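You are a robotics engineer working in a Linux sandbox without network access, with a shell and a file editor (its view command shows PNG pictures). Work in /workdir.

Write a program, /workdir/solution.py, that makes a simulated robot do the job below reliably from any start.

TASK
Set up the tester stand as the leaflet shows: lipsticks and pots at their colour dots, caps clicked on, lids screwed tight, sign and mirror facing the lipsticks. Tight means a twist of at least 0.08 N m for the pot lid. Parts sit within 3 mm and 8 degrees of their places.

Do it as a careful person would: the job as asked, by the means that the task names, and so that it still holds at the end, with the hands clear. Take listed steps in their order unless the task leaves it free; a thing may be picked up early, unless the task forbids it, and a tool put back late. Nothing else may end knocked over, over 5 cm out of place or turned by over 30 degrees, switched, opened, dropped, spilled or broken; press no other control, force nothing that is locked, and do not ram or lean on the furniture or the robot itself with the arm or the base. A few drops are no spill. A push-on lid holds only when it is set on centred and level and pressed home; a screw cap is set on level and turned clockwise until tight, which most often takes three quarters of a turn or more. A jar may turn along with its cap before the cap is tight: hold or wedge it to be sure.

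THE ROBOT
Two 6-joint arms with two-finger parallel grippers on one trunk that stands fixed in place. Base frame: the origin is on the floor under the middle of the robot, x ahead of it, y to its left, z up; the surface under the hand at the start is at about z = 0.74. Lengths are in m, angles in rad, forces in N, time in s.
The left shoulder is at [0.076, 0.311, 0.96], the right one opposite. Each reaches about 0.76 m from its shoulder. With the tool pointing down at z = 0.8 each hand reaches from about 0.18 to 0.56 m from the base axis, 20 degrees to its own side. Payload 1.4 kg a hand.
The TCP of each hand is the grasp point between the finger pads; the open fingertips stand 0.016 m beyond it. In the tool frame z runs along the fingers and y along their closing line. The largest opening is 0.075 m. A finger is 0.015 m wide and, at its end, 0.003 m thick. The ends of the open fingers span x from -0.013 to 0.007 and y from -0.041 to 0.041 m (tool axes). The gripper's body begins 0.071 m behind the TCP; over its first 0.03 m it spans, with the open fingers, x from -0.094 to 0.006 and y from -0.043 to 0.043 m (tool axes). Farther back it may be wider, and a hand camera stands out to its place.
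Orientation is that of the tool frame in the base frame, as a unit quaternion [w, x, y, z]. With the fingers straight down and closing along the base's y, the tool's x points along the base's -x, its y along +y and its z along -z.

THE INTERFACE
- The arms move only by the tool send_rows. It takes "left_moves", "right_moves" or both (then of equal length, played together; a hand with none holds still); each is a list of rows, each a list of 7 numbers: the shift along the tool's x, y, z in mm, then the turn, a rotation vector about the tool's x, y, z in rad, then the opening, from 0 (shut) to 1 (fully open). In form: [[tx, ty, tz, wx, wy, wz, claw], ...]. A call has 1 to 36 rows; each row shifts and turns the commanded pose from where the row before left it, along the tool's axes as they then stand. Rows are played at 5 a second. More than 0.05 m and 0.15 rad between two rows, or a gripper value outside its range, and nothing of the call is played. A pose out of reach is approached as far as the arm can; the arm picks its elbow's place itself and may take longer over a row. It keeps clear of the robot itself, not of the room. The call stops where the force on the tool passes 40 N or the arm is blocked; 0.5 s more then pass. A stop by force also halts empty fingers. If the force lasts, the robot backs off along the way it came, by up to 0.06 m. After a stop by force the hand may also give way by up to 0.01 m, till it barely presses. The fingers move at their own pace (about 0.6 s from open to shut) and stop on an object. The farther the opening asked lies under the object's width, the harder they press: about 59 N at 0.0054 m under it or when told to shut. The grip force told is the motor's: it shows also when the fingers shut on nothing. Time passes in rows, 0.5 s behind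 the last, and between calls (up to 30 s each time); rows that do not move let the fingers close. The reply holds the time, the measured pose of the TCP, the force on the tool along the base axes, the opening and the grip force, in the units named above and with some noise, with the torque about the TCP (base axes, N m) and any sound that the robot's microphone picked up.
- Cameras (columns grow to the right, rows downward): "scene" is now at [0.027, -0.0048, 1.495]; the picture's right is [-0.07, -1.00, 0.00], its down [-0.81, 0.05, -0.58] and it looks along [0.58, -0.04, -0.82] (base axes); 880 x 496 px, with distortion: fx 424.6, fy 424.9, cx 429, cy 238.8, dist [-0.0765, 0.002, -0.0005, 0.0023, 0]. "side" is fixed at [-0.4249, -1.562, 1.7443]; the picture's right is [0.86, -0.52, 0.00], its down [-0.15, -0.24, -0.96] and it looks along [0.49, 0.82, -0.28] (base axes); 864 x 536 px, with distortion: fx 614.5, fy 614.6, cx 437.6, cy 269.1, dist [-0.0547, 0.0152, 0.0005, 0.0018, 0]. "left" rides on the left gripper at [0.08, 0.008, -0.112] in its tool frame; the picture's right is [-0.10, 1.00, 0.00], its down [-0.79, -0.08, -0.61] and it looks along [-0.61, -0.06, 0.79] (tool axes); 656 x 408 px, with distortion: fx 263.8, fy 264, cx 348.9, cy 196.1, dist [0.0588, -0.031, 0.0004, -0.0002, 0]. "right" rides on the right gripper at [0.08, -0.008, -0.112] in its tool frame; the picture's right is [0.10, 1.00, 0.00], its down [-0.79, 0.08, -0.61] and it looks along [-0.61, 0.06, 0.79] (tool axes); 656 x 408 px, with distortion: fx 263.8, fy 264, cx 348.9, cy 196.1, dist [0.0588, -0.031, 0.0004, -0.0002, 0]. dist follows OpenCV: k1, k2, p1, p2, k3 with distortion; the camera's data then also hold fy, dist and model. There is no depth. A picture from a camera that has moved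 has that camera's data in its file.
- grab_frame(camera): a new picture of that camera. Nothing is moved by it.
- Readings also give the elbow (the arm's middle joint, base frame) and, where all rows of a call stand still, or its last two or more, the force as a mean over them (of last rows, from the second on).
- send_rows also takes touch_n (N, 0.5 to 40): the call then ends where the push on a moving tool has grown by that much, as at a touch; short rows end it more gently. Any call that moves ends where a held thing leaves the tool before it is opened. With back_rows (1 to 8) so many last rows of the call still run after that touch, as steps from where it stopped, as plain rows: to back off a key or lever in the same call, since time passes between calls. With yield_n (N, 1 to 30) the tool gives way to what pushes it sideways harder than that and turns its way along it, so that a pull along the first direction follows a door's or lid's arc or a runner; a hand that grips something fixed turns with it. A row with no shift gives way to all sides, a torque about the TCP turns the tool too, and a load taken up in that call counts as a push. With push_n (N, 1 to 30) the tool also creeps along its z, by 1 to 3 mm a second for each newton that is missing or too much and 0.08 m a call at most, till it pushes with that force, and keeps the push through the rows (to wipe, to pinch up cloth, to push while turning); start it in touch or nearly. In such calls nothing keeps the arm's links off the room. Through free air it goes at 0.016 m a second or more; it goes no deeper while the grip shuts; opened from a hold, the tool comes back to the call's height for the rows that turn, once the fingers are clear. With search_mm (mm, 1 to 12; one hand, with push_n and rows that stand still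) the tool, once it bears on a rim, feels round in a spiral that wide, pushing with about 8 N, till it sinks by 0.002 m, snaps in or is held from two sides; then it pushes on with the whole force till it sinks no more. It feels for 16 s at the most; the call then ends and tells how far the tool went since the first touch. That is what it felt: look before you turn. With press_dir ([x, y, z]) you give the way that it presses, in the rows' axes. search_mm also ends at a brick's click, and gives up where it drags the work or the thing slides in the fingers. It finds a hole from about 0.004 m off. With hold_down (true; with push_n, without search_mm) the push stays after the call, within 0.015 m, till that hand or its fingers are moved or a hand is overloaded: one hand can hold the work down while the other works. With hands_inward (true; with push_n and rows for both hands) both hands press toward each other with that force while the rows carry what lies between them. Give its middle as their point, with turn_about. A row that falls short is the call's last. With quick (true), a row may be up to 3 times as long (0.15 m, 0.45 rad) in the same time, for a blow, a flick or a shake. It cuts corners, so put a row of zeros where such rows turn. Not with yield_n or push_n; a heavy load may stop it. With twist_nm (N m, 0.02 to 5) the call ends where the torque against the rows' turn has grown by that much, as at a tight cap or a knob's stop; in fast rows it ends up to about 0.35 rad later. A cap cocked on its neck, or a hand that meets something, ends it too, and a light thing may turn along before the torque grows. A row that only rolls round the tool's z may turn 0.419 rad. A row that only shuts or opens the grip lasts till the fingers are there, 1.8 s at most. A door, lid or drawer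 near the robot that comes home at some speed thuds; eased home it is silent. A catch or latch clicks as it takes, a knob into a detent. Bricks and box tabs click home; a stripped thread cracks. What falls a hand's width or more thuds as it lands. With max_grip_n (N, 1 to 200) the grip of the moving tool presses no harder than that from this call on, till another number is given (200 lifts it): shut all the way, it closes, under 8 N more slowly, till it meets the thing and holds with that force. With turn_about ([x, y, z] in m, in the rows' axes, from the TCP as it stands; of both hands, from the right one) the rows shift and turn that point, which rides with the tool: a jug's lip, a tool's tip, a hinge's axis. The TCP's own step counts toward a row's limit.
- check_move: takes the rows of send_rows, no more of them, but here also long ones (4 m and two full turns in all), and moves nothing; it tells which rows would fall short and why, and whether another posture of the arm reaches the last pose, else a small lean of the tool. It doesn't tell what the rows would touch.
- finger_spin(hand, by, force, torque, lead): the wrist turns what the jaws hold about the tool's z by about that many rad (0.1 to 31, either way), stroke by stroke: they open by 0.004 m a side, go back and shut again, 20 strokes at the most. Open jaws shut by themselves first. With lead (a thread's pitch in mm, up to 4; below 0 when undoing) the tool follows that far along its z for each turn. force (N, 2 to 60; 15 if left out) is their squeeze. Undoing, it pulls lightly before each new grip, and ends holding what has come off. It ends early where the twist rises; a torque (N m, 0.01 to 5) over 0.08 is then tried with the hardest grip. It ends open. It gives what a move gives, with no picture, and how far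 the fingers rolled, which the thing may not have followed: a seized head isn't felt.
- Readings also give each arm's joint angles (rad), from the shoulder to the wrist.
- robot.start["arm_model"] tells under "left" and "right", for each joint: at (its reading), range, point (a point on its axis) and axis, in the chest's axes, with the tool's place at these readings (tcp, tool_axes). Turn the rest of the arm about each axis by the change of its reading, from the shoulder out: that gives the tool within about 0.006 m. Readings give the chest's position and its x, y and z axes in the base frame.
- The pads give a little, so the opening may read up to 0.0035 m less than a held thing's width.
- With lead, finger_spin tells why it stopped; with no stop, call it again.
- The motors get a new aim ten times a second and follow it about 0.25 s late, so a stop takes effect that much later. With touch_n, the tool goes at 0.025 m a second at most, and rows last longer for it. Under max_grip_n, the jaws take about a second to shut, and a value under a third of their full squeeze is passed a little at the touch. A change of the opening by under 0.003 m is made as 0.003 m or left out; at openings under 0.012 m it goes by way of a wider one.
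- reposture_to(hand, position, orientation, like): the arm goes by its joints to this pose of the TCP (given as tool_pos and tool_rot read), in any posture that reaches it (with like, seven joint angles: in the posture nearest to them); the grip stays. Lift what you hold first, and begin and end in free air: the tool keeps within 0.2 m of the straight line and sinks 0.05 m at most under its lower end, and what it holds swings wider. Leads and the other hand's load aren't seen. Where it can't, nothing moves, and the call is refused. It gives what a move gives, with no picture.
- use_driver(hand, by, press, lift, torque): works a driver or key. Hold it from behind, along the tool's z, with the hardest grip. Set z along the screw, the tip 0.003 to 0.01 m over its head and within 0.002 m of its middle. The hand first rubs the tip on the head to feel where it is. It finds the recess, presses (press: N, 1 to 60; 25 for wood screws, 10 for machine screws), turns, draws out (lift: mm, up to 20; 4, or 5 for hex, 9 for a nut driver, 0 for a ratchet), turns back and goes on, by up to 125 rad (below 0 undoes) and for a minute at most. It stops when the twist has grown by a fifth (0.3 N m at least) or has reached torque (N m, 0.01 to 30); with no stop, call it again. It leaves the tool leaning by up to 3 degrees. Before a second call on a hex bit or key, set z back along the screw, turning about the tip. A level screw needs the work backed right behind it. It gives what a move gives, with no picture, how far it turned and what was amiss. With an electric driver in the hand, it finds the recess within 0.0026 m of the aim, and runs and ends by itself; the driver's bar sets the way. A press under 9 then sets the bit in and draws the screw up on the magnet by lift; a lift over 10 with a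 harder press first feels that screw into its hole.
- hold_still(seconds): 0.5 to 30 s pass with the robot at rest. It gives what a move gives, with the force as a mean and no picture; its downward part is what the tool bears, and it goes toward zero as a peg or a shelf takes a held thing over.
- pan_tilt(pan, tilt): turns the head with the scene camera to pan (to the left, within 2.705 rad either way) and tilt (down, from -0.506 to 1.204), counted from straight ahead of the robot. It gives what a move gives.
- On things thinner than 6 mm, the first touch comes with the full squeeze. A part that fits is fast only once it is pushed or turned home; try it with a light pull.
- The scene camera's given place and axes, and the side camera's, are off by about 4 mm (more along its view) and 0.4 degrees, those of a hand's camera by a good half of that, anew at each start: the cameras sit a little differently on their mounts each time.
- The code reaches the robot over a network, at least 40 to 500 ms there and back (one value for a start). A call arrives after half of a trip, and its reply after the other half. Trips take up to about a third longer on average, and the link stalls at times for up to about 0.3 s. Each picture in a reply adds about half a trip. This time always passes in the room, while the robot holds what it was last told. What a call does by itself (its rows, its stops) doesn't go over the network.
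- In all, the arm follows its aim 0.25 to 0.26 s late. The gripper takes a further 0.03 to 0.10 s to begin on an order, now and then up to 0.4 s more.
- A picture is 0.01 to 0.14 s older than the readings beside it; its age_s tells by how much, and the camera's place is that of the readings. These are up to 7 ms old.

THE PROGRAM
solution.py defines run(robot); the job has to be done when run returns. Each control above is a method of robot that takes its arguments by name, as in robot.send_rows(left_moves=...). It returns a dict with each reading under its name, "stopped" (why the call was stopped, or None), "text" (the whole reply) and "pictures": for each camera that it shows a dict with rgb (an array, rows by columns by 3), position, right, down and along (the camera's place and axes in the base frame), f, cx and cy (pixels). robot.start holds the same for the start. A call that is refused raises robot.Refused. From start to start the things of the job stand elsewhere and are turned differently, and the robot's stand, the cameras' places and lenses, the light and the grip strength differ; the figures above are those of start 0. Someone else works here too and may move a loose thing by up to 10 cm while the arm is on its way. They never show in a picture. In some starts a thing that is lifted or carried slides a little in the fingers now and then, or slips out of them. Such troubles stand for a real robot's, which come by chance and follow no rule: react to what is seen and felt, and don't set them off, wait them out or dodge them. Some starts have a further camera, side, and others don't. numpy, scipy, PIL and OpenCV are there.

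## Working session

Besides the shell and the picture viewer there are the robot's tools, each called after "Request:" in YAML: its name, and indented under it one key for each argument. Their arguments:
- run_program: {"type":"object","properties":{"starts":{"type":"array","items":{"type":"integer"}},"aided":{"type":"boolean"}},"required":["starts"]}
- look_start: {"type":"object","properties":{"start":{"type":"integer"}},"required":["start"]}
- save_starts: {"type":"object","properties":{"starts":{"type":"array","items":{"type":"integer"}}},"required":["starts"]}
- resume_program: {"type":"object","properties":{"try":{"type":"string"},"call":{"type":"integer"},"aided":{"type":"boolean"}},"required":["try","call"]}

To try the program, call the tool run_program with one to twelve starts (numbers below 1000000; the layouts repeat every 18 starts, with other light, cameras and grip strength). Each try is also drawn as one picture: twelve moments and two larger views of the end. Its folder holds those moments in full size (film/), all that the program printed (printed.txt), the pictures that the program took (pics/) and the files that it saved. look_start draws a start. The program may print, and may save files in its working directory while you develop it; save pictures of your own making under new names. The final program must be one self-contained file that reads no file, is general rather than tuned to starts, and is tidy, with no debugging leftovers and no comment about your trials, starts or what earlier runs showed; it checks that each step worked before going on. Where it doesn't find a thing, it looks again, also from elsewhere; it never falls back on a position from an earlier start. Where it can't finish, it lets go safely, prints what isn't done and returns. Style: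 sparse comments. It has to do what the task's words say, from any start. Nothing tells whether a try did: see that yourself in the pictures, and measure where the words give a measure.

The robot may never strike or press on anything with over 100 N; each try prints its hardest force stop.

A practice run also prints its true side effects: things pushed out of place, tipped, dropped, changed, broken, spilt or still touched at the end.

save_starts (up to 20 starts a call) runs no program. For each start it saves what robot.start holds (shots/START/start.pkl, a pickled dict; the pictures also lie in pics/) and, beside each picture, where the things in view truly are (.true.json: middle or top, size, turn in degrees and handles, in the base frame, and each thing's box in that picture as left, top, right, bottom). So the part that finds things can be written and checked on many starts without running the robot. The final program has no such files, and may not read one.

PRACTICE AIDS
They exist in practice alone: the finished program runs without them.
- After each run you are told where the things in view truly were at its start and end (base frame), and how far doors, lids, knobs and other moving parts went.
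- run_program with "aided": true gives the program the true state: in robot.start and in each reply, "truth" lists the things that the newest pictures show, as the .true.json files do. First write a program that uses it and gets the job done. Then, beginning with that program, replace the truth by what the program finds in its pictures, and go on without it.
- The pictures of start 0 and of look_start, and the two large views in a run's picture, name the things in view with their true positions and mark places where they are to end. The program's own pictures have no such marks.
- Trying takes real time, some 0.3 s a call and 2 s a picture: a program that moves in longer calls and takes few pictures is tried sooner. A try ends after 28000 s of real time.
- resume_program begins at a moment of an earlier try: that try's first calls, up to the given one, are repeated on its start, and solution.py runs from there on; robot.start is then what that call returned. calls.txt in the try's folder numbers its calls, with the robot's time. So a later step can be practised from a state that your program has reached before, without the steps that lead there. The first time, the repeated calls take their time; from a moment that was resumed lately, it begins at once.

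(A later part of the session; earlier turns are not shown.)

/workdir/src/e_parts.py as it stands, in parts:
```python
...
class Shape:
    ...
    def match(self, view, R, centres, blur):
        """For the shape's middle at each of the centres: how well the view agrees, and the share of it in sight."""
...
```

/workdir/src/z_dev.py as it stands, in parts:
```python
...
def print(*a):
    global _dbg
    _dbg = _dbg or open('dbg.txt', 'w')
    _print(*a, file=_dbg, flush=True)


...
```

```bash
cd /workdir && cat ins.py sm.py dg.py ed.py | head -90; python3 ins.py 041 | head -80
```

```text
import sys,glob,re
import numpy as np
for pat in sys.argv[1:]:
  for d in sorted(glob.glob(f'/workdir/runs/{pat}*')):
    cur=None;out=[]
    for l in open(d+'/dbg.txt'):
        m=re.match(r'===== (.*) (left|right) call (\d+)',l)
        if m: cur=m[1];call=m[3];first=True;continue
        if cur is None or not ('lipstick' in cur or 'pot' == cur[-3:] or 'cup' in cur):continue
        m=re.match(r'\s+(touch|shoved|end) \[(.*?)\] \[(.*?)\] \[(.*?)\]',l)
        if m:
            o=np.array(m[2].split(),float);t=np.array(m[3].split(),float);f=np.array(m[4].split(),float)
            if m[1]=='touch':
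                side=np.cross(t*(1,1,0),(0,0,1));side/=np.linalg.norm(side);lat=np.cross((0,0,1),side)
                out.append('\n%s %-6s %4s'%(d[-11:].replace('start',''),cur[:3]+cur[-3:],call))
            out.append(' %s(%.1f %.1f %.1f F%.0f)'%(m[1][0],o@side,o@lat,o[2],f[2]))
        if l.startswith('RETRY'):out.append(' X')
    print(''.join(out))
import sys,glob,re,itertools
keys=('SETBACK','RETRY','NO CHOICE','STOPPED','SHORT','SLID','REFUSED','Traceback','Error','Not done','set up','Had to','cpu','While','SOUND','NOTE')
for d in sorted(x for a in sys.argv[1:] for x in glob.glob(f'/workdir/runs/{a}*')):
    out=[]
    for l in open(d+'/dbg.txt'):
        l=l.strip()
        if l.startswith('====='):
            w=l.split();out.append(w[1][:3]+w[-2])
        elif any(k in l for k in keys) and 'heard: snap' not in l:
            l=re.sub(r'SETBACK (the )?','!',l).replace('is not where it was','gone').replace(' call ','@')
            if l.startswith('SHORT'): l='SHORT' if 'SHORT' not in ''.join(out[-3:]) else ''
            if l.startswith('SLID'): l='SLID%d'%round(float(l.split()[1])*1e3)
            if l: out.append('['+l[:80]+']')
        elif l.startswith('seated'):
            m=re.match(r'seated .* (-?[\d.]+) \[ *(\S+) +(\S+) +(\S+) *\] \[',l)
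            if m and (float(m[1])<.18 or abs(float(m[4]))>4.5): out.append(f'<{m[1]},{m[4]}>')
    out=[k+(f'x{n}' if n>1 else '') for k,g in itertools.groupby(out) for n in [len(list(g))]]
    print(d.split('/')[-1],' '.join(out if len(out)<75 else out[:65]+['...']+out[-6:]));print()
import sys,glob,re
d=glob.glob(f'/workdir/runs/{sys.argv[1]}*')[0];a,b=int(sys.argv[2]),int(sys.argv[3]);n=0
for l in open(d+'/dbg.txt'):
    m=re.match(r'=====.* call (\d+)',l)
    if m: n=int(m[1])
    if a<=n<=b and not l.startswith(('STATE','stand 0','SHORT')+tuple(sys.argv[4:])): print(re.sub(r'(\d\.\d{3})\d+',r'\1',re.sub(' +',' ',l.rstrip()))[:150])
def sub(f,*pairs):
    s=open('/workdir/src/'+f).read()
    for a,b in zip(pairs[::2],pairs[1::2]):
        assert s.count(a)==1,(f,a,s.count(a))
        s=s.replace(a,b)
    open('/workdir/src/'+f,'w').write(s)
def cut(f,a,b,new):
    s=open('/workdir/src/'+f).read()
    i=s.index(a);j=s.index(b,i) if b else len(s)
    open('/workdir/src/'+f,'w').write(s[:i]+new+s[j:])

041_18 blupot   98 t(-3.7 1.6 -2.6 F2) s(-1.1 2.4 -8.4 F2) e(-0.4 2.3 -15.2 F0)
041_18 yelpot  120 t(-3.1 0.7 -2.2 F2) s(-1.7 2.7 -7.3 F2) e(-0.9 2.4 -15.0 F-0)
041_18 grepot  141 t(-3.5 -1.6 -2.2 F1) s(-0.8 -0.8 -8.5 F1) e(0.3 -1.3 -14.7 F-0)
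041_18 swacup  404 t(-6.3 1.1 2.5 F8) s(-7.2 -1.6 -2.7 F4) X
041_18 swacup  404 t(-6.2 -0.7 2.5 F7) s(-8.0 -0.7 1.4 F8) X
041_18 swacup  404 t(-7.5 -0.4 1.6 F6) s(-9.8 -0.9 0.6 F7) X
041_18 swacup  404 t(-0.0 0.6 -3.0 F2) s(6.5 -0.5 -9.7 F3) X
041_18 swacup  404 t(-2.6 0.6 -2.3 F2) s(3.7 -0.4 -9.8 F4) e(-4.1 1.5 -11.9 F2)
041_18 purick  445 t(-2.8 1.5 0.2 F4) s(-0.5 0.7 -6.2 F2) e(-0.3 0.7 -14.7 F1)
041_18 pinick  468 t(-3.5 0.9 -1.5 F2) s(-2.3 1.1 -7.6 F1) e(-0.9 1.3 -13.8 F1)
041_18 oraick  489 t(-2.9 1.4 -2.1 F3) s(-1.7 0.2 -8.0 F2) e(0.5 0.5 -15.3 F1)
041_18 redick  510 t(-3.9 -0.5 -1.1 F2) s(-3.2 1.7 -7.3 F2) e(-1.9 0.6 -14.4 F-0)
041_18 broick  531 t(-3.5 2.5 -0.0 F7) s(-2.9 2.3 -0.3 F7) X
041_18 broick  531 t(-3.1 2.1 -0.7 F4) s(-0.0 1.7 -7.8 F1) e(0.7 1.6 -16.2 F1)

041_19 blupot   98 t(-3.7 -0.1 0.6 F4) s(-0.1 0.8 -4.6 F2) e(0.4 1.2 -13.1 F0)
041_19 yelpot  119 t(-2.3 -0.8 -0.8 F2) s(-0.9 -0.6 -6.7 F2) e(0.1 -1.2 -13.4 F0)
041_19 grepot  140 t(-0.1 -1.0 -4.3 F1) s(-1.2 -1.2 -9.2 F1) e(0.5 -1.3 -14.7 F0)
041_19 swacup  403 t(-0.2 -0.7 0.1 F8) s(-2.2 -0.3 -5.8 F2) e(-1.5 -0.8 -13.5 F-0)
041_19 broick  430 t(-2.6 -0.9 -2.4 F2) s(-0.3 -2.2 -10.7 F2) e(0.8 -2.4 -14.8 F1)
041_19 purick  457 t(-2.8 3.4 -1.6 F2) s(-4.8 1.0 -3.6 F2) e(-3.0 -0.1 -14.2 F-0)
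041_19 pinick  484 t(-3.5 0.8 -1.1 F1) s(-3.4 0.8 -7.0 F2) e(-1.9 1.6 -13.9 F1)
041_19 oraick  510 t(-2.6 -1.3 -2.7 F2) s(-3.4 -1.6 -2.8 F7) e(-3.5 -1.4 -2.1 F9) X
041_19 oraick  510 t(-2.7 0.8 -1.7 F2) s(-2.0 -0.3 -8.5 F2) e(-1.1 -1.2 -15.1 F1)
041_19 redick  543 t(-4.2 -1.1 -1.5 F2) s(-4.1 1.4 -7.9 F2) e(-2.2 2.6 -16.7 F0)

041_20 blupot   86 t(-2.5 0.1 -0.2 F4) s(-0.4 0.3 -6.7 F1) e(-0.2 1.5 -13.0 F1)
041_20 yelpot  107 t(-3.7 -1.6 -1.4 F3) s(-0.6 0.0 -6.3 F2) e(0.0 -0.7 -15.4 F-0)
041_20 grepot  128 t(-2.5 -1.0 -3.1 F1) s(-1.6 -1.8 -7.6 F2) e(-0.5 -2.0 -14.8 F0)
041_20 swacup  364 t(1.3 1.9 -5.2 F2) s(2.9 2.3 -10.4 F2) e(2.2 2.2 -15.2 F0)
041_20 broick  389 t(-4.5 2.0 0.4 F3) s(-0.7 0.6 -6.4 F2) e(0.4 0.7 -15.0 F-0)
041_20 purick  412 t(-3.4 2.2 -1.9 F3) s(-2.2 1.4 -8.5 F1) e(-0.7 1.0 -16.6 F1)
041_20 pinick  433 t(-3.0 0.8 -0.5 F2) s(-1.2 -0.9 -6.4 F3) e(-1.1 0.2 -15.1 F0)
041_20 oraick  454 t(-3.1 -0.1 -1.5 F2) s(-1.7 0.7 -8.2 F3) e(0.6 1.1 -16.0 F1)
041_20 redick  475 t(-2.9 0.1 -1.4 F3) s(-3.0 1.2 -7.7 F1) e(-1.4 0.5 -13.4 F0)

041_30 blupot  113 t(-2.0 0.9 -2.2 F3) s(-1.0 -0.3 -8.3 F2) e(0.1 1.3 -14.5 F0)
041_30 yelpot  134 t(-2.4 -2.0 -1.3 F2) s(-1.3 -2.0 -9.1 F1) e(-0.7 -0.9 -14.0 F0)
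041_30 grepot  155 t(-0.5 -0.8 -4.2 F1) s(-0.9 -0.9 -7.3 F1) e(-0.1 -1.6 -13.3 F-0)
041_30 swacup  465 t(-2.1 1.2 -2.1 F2) s(-1.4 0.3 -8.8 F3) e(-1.6 0.4 -12.2 F0)
041_30 purick  486 t(-3.5 1.4 -1.0 F2) s(-1.3 1.3 -7.1 F3) e(-0.2 2.0 -13.8 F-0)
041_30 pinick  509 t(-3.4 -1.6 -0.8 F2) s(-2.3 0.6 -8.7 F2) e(-0.9 0.3 -13.4 F2)
041_30 oraick  530 t(-4.1 0.7 -1.9 F2) s(-1.5 1.0 -8.3 F2) e(0.5 0.8 -13.6 F0)
041_30 redick  551 t(-2.0 -2.2 -1.3 F6) s(-6.6 0.7 -3.5 F6) X
041_30 redick  551 t(-2.3 0.4 -2.1 F2) s(-2.1 1.6 -7.9 F2) e(-1.0 1.1 -14.6 F1)
041_30 broick  577 t(-3.2 -0.8 -0.6 F2) s(-2.0 0.7 -6.5 F2) e(-0.0 1.4 -16.6 F2)

041_31 blupot   82 t(-4.2 -0.9 -0.0 F4) s(-0.5 0.3 -6.1 F2) e(-0.2 1.2 -13.4 F-0)
041_31 yelpot  103 t(-3.1 -2.2 -1.6 F3) s(0.0 -1.7 -7.5 F1) e(0.4 -2.3 -15.5 F0)
041_31 grepot  124 t(-2.7 -0.9 3.7 F7) s(0.5 -0.1 -5.1 F2) e(0.3 -0.1 -9.8 F1)
041_31 swacup  410 t(-0.4 1.0 -3.6 F3) s(0.1 0.8 -7.4 F7) e(-0.8 1.0 -9.0 F5)
041_31 broick  465 t(-4.3 1.9 -1.3 F2) s(-5.2 1.5 -6.0 F3) e(-3.8 1.7 -13.9 F-0)
041_31 purick  492 t(-3.6 1.4 -2.0 F2) s(-3.2 2.1 -8.3 F2) e(-1.7 1.4 -14.9 F-0)
041_31 pinick  513 t(-3.1 1.5 -1.9 F2) s(-2.4 1.6 -7.6 F2) e(-0.7 2.0 -15.4 F-0)
041_31 oraick  567 t(-3.7 0.4 -1.1 F2) s(-1.1 0.9 -7.2 F1) e(0.6 1.7 -16.6 F1)
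041_31 redick  588 t(-3.3 -0.9 -1.4 F4) s(-6.4 -0.2 -2.6 F6) X
041_31 redick  588 t(-3.5 1.2 -1.4 F1) s(-3.4 2.5 -6.6 F2) e(-2.5 1.9 -15.4 F0)

041_32 blupot  130 t(-2.8 0.4 -0.9 F1) s(-0.7 1.2 -8.0 F2) e(0.2 0.8 -13.7 F0)
041_32 yelpot  151 t(-1.8 -0.7 -1.8 F1) s(-1.2 -1.3 -7.4 F2) e(-0.4 -1.3 -13.5 F0)
041_32 grepot  172 t(-3.6 -1.9 0.3 F4) s(0.3 -1.0 -5.3 F2) e(0.2 -1.1 -12.7 F-0)
041_32 swacup  498 t(-2.5 -0.7 -0.9 F4) s(1.6 -0.5 -7.3 F2) e(1.8 -0.3 -13.3 F1)
041_32 purick  519 t(-3.5 1.6 -1.3 F2) s(-3.6 1.9 -6.9 F3) e(-2.5 1.8 -14.3 F0)
041_32 pinick  546 t(-4.6 -0.1 -0.6 F2) s(-2.5 0.6 -6.2 F2) e(-1.3 1.1 -12.1 F1)
041_32 redick  574 t(-4.3 -1.2 -0.9 F2) s(-3.7 0.7 -7.2 F3) e(-2.6 0.8 -13.4 F1)
041_32 broick  600 t(-3.1 -2.0 -0.8 F2) s(9.2 -3.0 -2.7 F6) X
041_32 broick  600 t(-2.2 -1.3 -1.0 F2) s(17.6 -1.6 -3.0 F4) X
041_32 broick  600 t(-5.2 -0.2 -1.6 F1) s(8.8 -0.6 -2.9 F5) X
041_32 broick  600 t(-0.5 -1.0 0.3 F3) s(17.2 -2.3 -3.0 F4) X
041_32 broick  600 t(-3.6 -0.2 -1.0 F1) s(23.8 -1.4 -2.5 F3) X
041_32 broick  600 t(-3.6 0.7 -1.3 F5) s(-0.2 -0.1 -9.9 F3) e(-0.9 0.5 -16.2 F0)

041_33 blupot   99 t(-3.3 -0.5 -0.0 F4) s(1.6 -0.3 -6.5 F2) e(0.9 -0.3 -13.8 F1)
041_33 yelpot  120 t(-2.5 -1.6 -0.7 F4) s(-0.3 0.9 -7.4 F1) e(0.2 1.6 -14.2 F0)
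041_33 grepot  141 t(-1.4 -1.5 -2.4 F2) s(-1.4 -0.6 -8.7 F2) e(0.8 -0.4 -14.6 F0)
041_33 swacup  375 t(-1.5 0.3 -2.4 F2) s(-1.7 -0.3 -8.6 F3) e(-2.0 0.4 -13.7 F1)
041_33 purick  400 t(-4.7 2.5 -0.9 F2) s(-1.8 1.0 -7.4 F1) e(-0.2 0.8 -15.4 F0)
041_33 pinick  427 t(-3.8 1.4 -1.3 F2) s(-1.6 0.8 -7.1 F2) e(0.6 1.0 -13.4 F1)
041_33 oraick  448 t(-3.4 0.3 -1.8 F3) s(-1.8 0.0 -8.2 F2) e(-0.0 1.1 -14.7 F-0)
```

```bash
cd /workdir && grep -h "^spot [0-9]" runs/041*/dbg.txt | awk '{k=$3; if ($4=="pot"||$4=="lipstick"||$4=="cup") {k=$4; s=$5; o=$6} else {s=$4;o=$5}; m=(s>o)?s:o; print k, $2, m}' | sort | awk '{key=$1" "$2; a[key]=a[key]" "$3} END {for (k in a) print k":"a[k]}' | cut -c1-420 | sort; grep -h "^seated" runs/041*/dbg.txt | cut -c1-70 | sort -k3,4 | awk '{print}' | head -120 | column -c 200
```

```text
cap 1: 0.4 0.41 0.42 0.42 0.43 0.44 0.45 0.45 0.47 0.47 0.48 0.48 0.49 0.49 0.49 0.49 0.5 0.51 0.51 0.51 0.51 0.51 0.52 0.52 0.52 0.53 0.53 0.53 0.53 0.53 0.53 0.53 0.53 0.54 0.54 0.54 0.55 0.55 0.55 0.56 0.57 0.57 0.57 0.57 0.58 0.59 0.59 0.59 0.6 0.6 0.6 0.61 0.61 0.61 0.62 0.62 0.63 0.63 0.64 0.65 0.65 0.65 0.67 0.67 0.67 0.68 0.68 0.69 0.69 0.69 0.7 0.7 0.7 0.7 0.7 0.71 0.71 0.71 0.72 0.72 0.72 0.72 0.73 0.73 0.7
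cap 3: 0.14 0.55 0.57 0.6 0.6 0.62 0.62 0.65 0.65 0.68 0.7 0.7 0.72 0.73 0.75 0.76 0.77 0.82
cup 1: 0.38 0.38 0.38 0.39 0.39 0.4 0.4 0.4 0.41 0.45 0.45 0.47 0.48 0.49 0.5 0.54 0.54
cup 3: 0.37 0.52
lid 1: 0.38 0.54 0.57 0.57 0.57 0.57 0.57 0.58 0.58 0.58 0.58 0.58 0.58 0.58 0.58 0.58 0.59 0.59 0.59 0.59 0.59 0.59 0.59 0.6 0.6 0.6 0.6 0.6 0.6 0.6 0.6 0.61 0.61 0.61 0.61 0.61 0.62 0.63 0.64 0.64 0.64 0.64 0.64 0.65 0.66 0.66 0.66 0.67 0.67 0.67
lid 3: 0.61 0.61
lipstick 1: 0.4 0.43 0.46 0.46 0.49 0.49 0.49 0.49 0.49 0.5 0.5 0.5 0.51 0.51 0.51 0.52 0.52 0.52 0.52 0.53 0.53 0.53 0.53 0.53 0.53 0.53 0.54 0.54 0.54 0.54 0.54 0.54 0.55 0.55 0.56 0.56 0.56 0.57 0.57 0.57 0.57 0.57 0.57 0.58 0.58 0.59 0.59 0.59 0.61 0.62 0.62 0.63 0.69
lipstick 3: 0.51 0.51 0.51 0.52 0.52 0.53 0.53 0.53 0.53 0.54 0.54 0.54 0.56 0.58 0.59 0.59 0.6
pot 1: 0.27 0.5 0.5 0.51 0.51 0.51 0.51 0.53 0.53 0.54 0.54 0.55 0.55 0.55 0.56 0.56 0.56 0.57 0.57 0.57 0.58 0.59 0.61 0.61 0.61 0.62 0.63 0.65
pot 3: 0.26 0.53bash: column: command not found
```

```bash
cd /workdir && grep -h "^seated" runs/041*/dbg.txt | python3 -c "
import sys,re,collections
d=collections.defaultdict(list)
for l in sys.stdin:
    m=re.match(r'seated (.*) (-?[\d.]+) \[ *(\S+) +(\S+) +(\S+) *\] \[',l)
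    if m: d[m[1].split()[-1]].append((float(m[2]),float(m[5])))
for k,v in d.items(): print(k,sorted(v)[:22], 'z range',min(z for s,z in v),max(z for s,z in v))
"; python3 ins.py 041_start35 | head -30 | cut -c1-130
```

```text
pot [(0.0, 0.0), (0.0, 0.0), (0.0, 0.0), (0.27, 6.5), (0.27, 8.4), (0.28, 5.8), (0.28, 8.1), (0.28, 8.1), (0.29, 7.6), (0.32, 6.7), (0.33, 6.3), (0.36, 6.3), (0.4, 0.7), (0.41, 0.0), (0.41, 0.8), (0.44, 0.7), (0.45, -1.9), (0.45, 0.3), (0.46, -0.2), (0.47, 1.5), (0.48, 2.3), (0.5, -3.0)] z range -3.0 8.4
cup [(0.31, 3.3), (0.32, -0.9), (0.36, 0.1), (0.37, 3.1), (0.38, -0.0), (0.38, 0.2), (0.41, 0.2), (0.43, -0.2), (0.45, 0.7)] z range -0.9 3.3
lipstick [(0.36, 0.4), (0.36, 1.8), (0.39, 0.1), (0.39, 0.4), (0.4, -0.4), (0.4, 0.1), (0.41, 1.0), (0.41, 1.7), (0.42, -3.3), (0.42, 0.2), (0.42, 0.8), (0.44, 0.4), (0.45, -0.2), (0.45, 2.2), (0.45, 3.8), (0.46, -0.3), (0.46, 2.7), (0.47, -0.7), (0.47, -0.6), (0.47, 0.1), (0.47, 0.7), (0.47, 1.8)] z range -3.3 3.8

041_35 blupot  111 t(-3.1 -0.8 4.1 F5) s(14.8 0.4 1.6 F10) X
041_35 blupot  111 t(-3.3 -0.7 3.7 F5) s(30.0 0.5 0.3 F9) X
041_35 blupot  111 t(-5.8 0.3 -1.1 F2) s(-5.4 -0.3 -4.7 F4) e(-5.2 -0.3 -4.4 F6) X
041_35 blupot  111 t(-3.1 0.6 3.3 F8) s(32.9 4.0 -0.4 F11) X
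041_35 blupot  111 t(-4.2 -0.2 3.5 F6) s(42.8 -3.3 -7.2 F5) X
041_35 blupot  111 t(-3.3 1.1 2.2 F5) s(-0.4 0.4 -2.5 F4) e(-0.9 0.4 -8.2 F4) X
041_35 blupot  111 t(-3.7 -1.2 1.2 F5) s(-0.3 -1.5 -3.6 F3) e(-0.3 -1.1 -9.3 F3)
041_35 yelpot  201 t(-1.6 0.1 -1.6 F2) s(-0.8 -0.7 -7.8 F2) e(-0.1 -0.9 -13.0 F-0)
041_35 grepot  221 t(-1.4 -0.2 0.5 F4) s(0.8 -1.2 -5.2 F2) e(0.7 -0.7 -12.1 F1)
041_35 swacup 1839 t(-3.6 -0.4 2.1 F6) s(0.4 -1.6 -6.8 F2) e(0.7 -0.0 -10.9 F4)
041_35 purick 1860 t(-3.9 1.0 -0.9 F2) s(-3.5 1.8 -7.3 F3) e(-2.6 0.4 -13.7 F2)
041_35 pinick 1882 t(-5.0 0.8 -2.1 F2) s(-2.6 0.4 -8.6 F3) e(-1.4 -0.3 -15.5 F1)
041_35 redick 1903 t(-3.3 -1.7 -1.7 F3) s(-4.7 -0.6 -7.0 F3) e(-3.0 -0.4 -13.4 F-0)
041_35 broick 1924 t(-3.3 2.0 -0.2 F2) s(4.5 1.1 -4.6 F3) e(-2.1 2.2 -7.0 F2) X
041_35 broick 1924 t(-2.1 2.9 -3.0 F2) s(2.2 1.3 -4.8 F5) e(-2.6 2.0 -7.2 F2) X
041_35 broick 1924 t(-7.2 -0.4 -0.3 F1) s(-2.2 -0.0 -4.5 F4) e(-1.6 0.3 -7.3 F2) X
041_35 broick 1924 t(-3.3 -0.9 -1.0 F2) s(2.1 -0.9 -4.2 F4) e(-1.7 0.2 -7.2 F3) X
041_35 broick 1924 t(-6.2 -1.6 1.5 F2) s(12.3 -0.5 -5.5 F6) X
041_35 broick 1924 t(-5.7 0.5 -0.4 F1) s(1.8 3.0 -4.4 F4) e(-1.2 1.8 -7.2 F3) X
041_35 broick 1924 t(-4.4 0.8 -0.2 F2) s(9.9 0.7 -4.9 F6) X
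041_35 broick 1924 t(-6.1 2.0 -1.0 F2) s(-4.8 1.6 -3.5 F5) e(-3.5 2.5 -6.2 F1) X
041_35 broick 1924 t(-2.8 -1.6 -1.4 F2) s(6.9 -0.6 -4.6 F4) X
041_35 broick 1924 t(-6.3 1.7 -2.8 F1) s(5.7 0.4 -4.9 F7) e(-3.1 1.9 -7.0 F2) X
041_35 broick 2026 t(-2.9 -1.5 0.2 F2) s(-2.8 0.8 -7.1 F2) e(-0.3 0.1 -14.0 F1)
041_35 oraick 2131 t(-3.1 0.0 -2.2 F2) s(-1.9 1.2 -8.4 F1) e(0.3 1.6 -13.8 F0)
```

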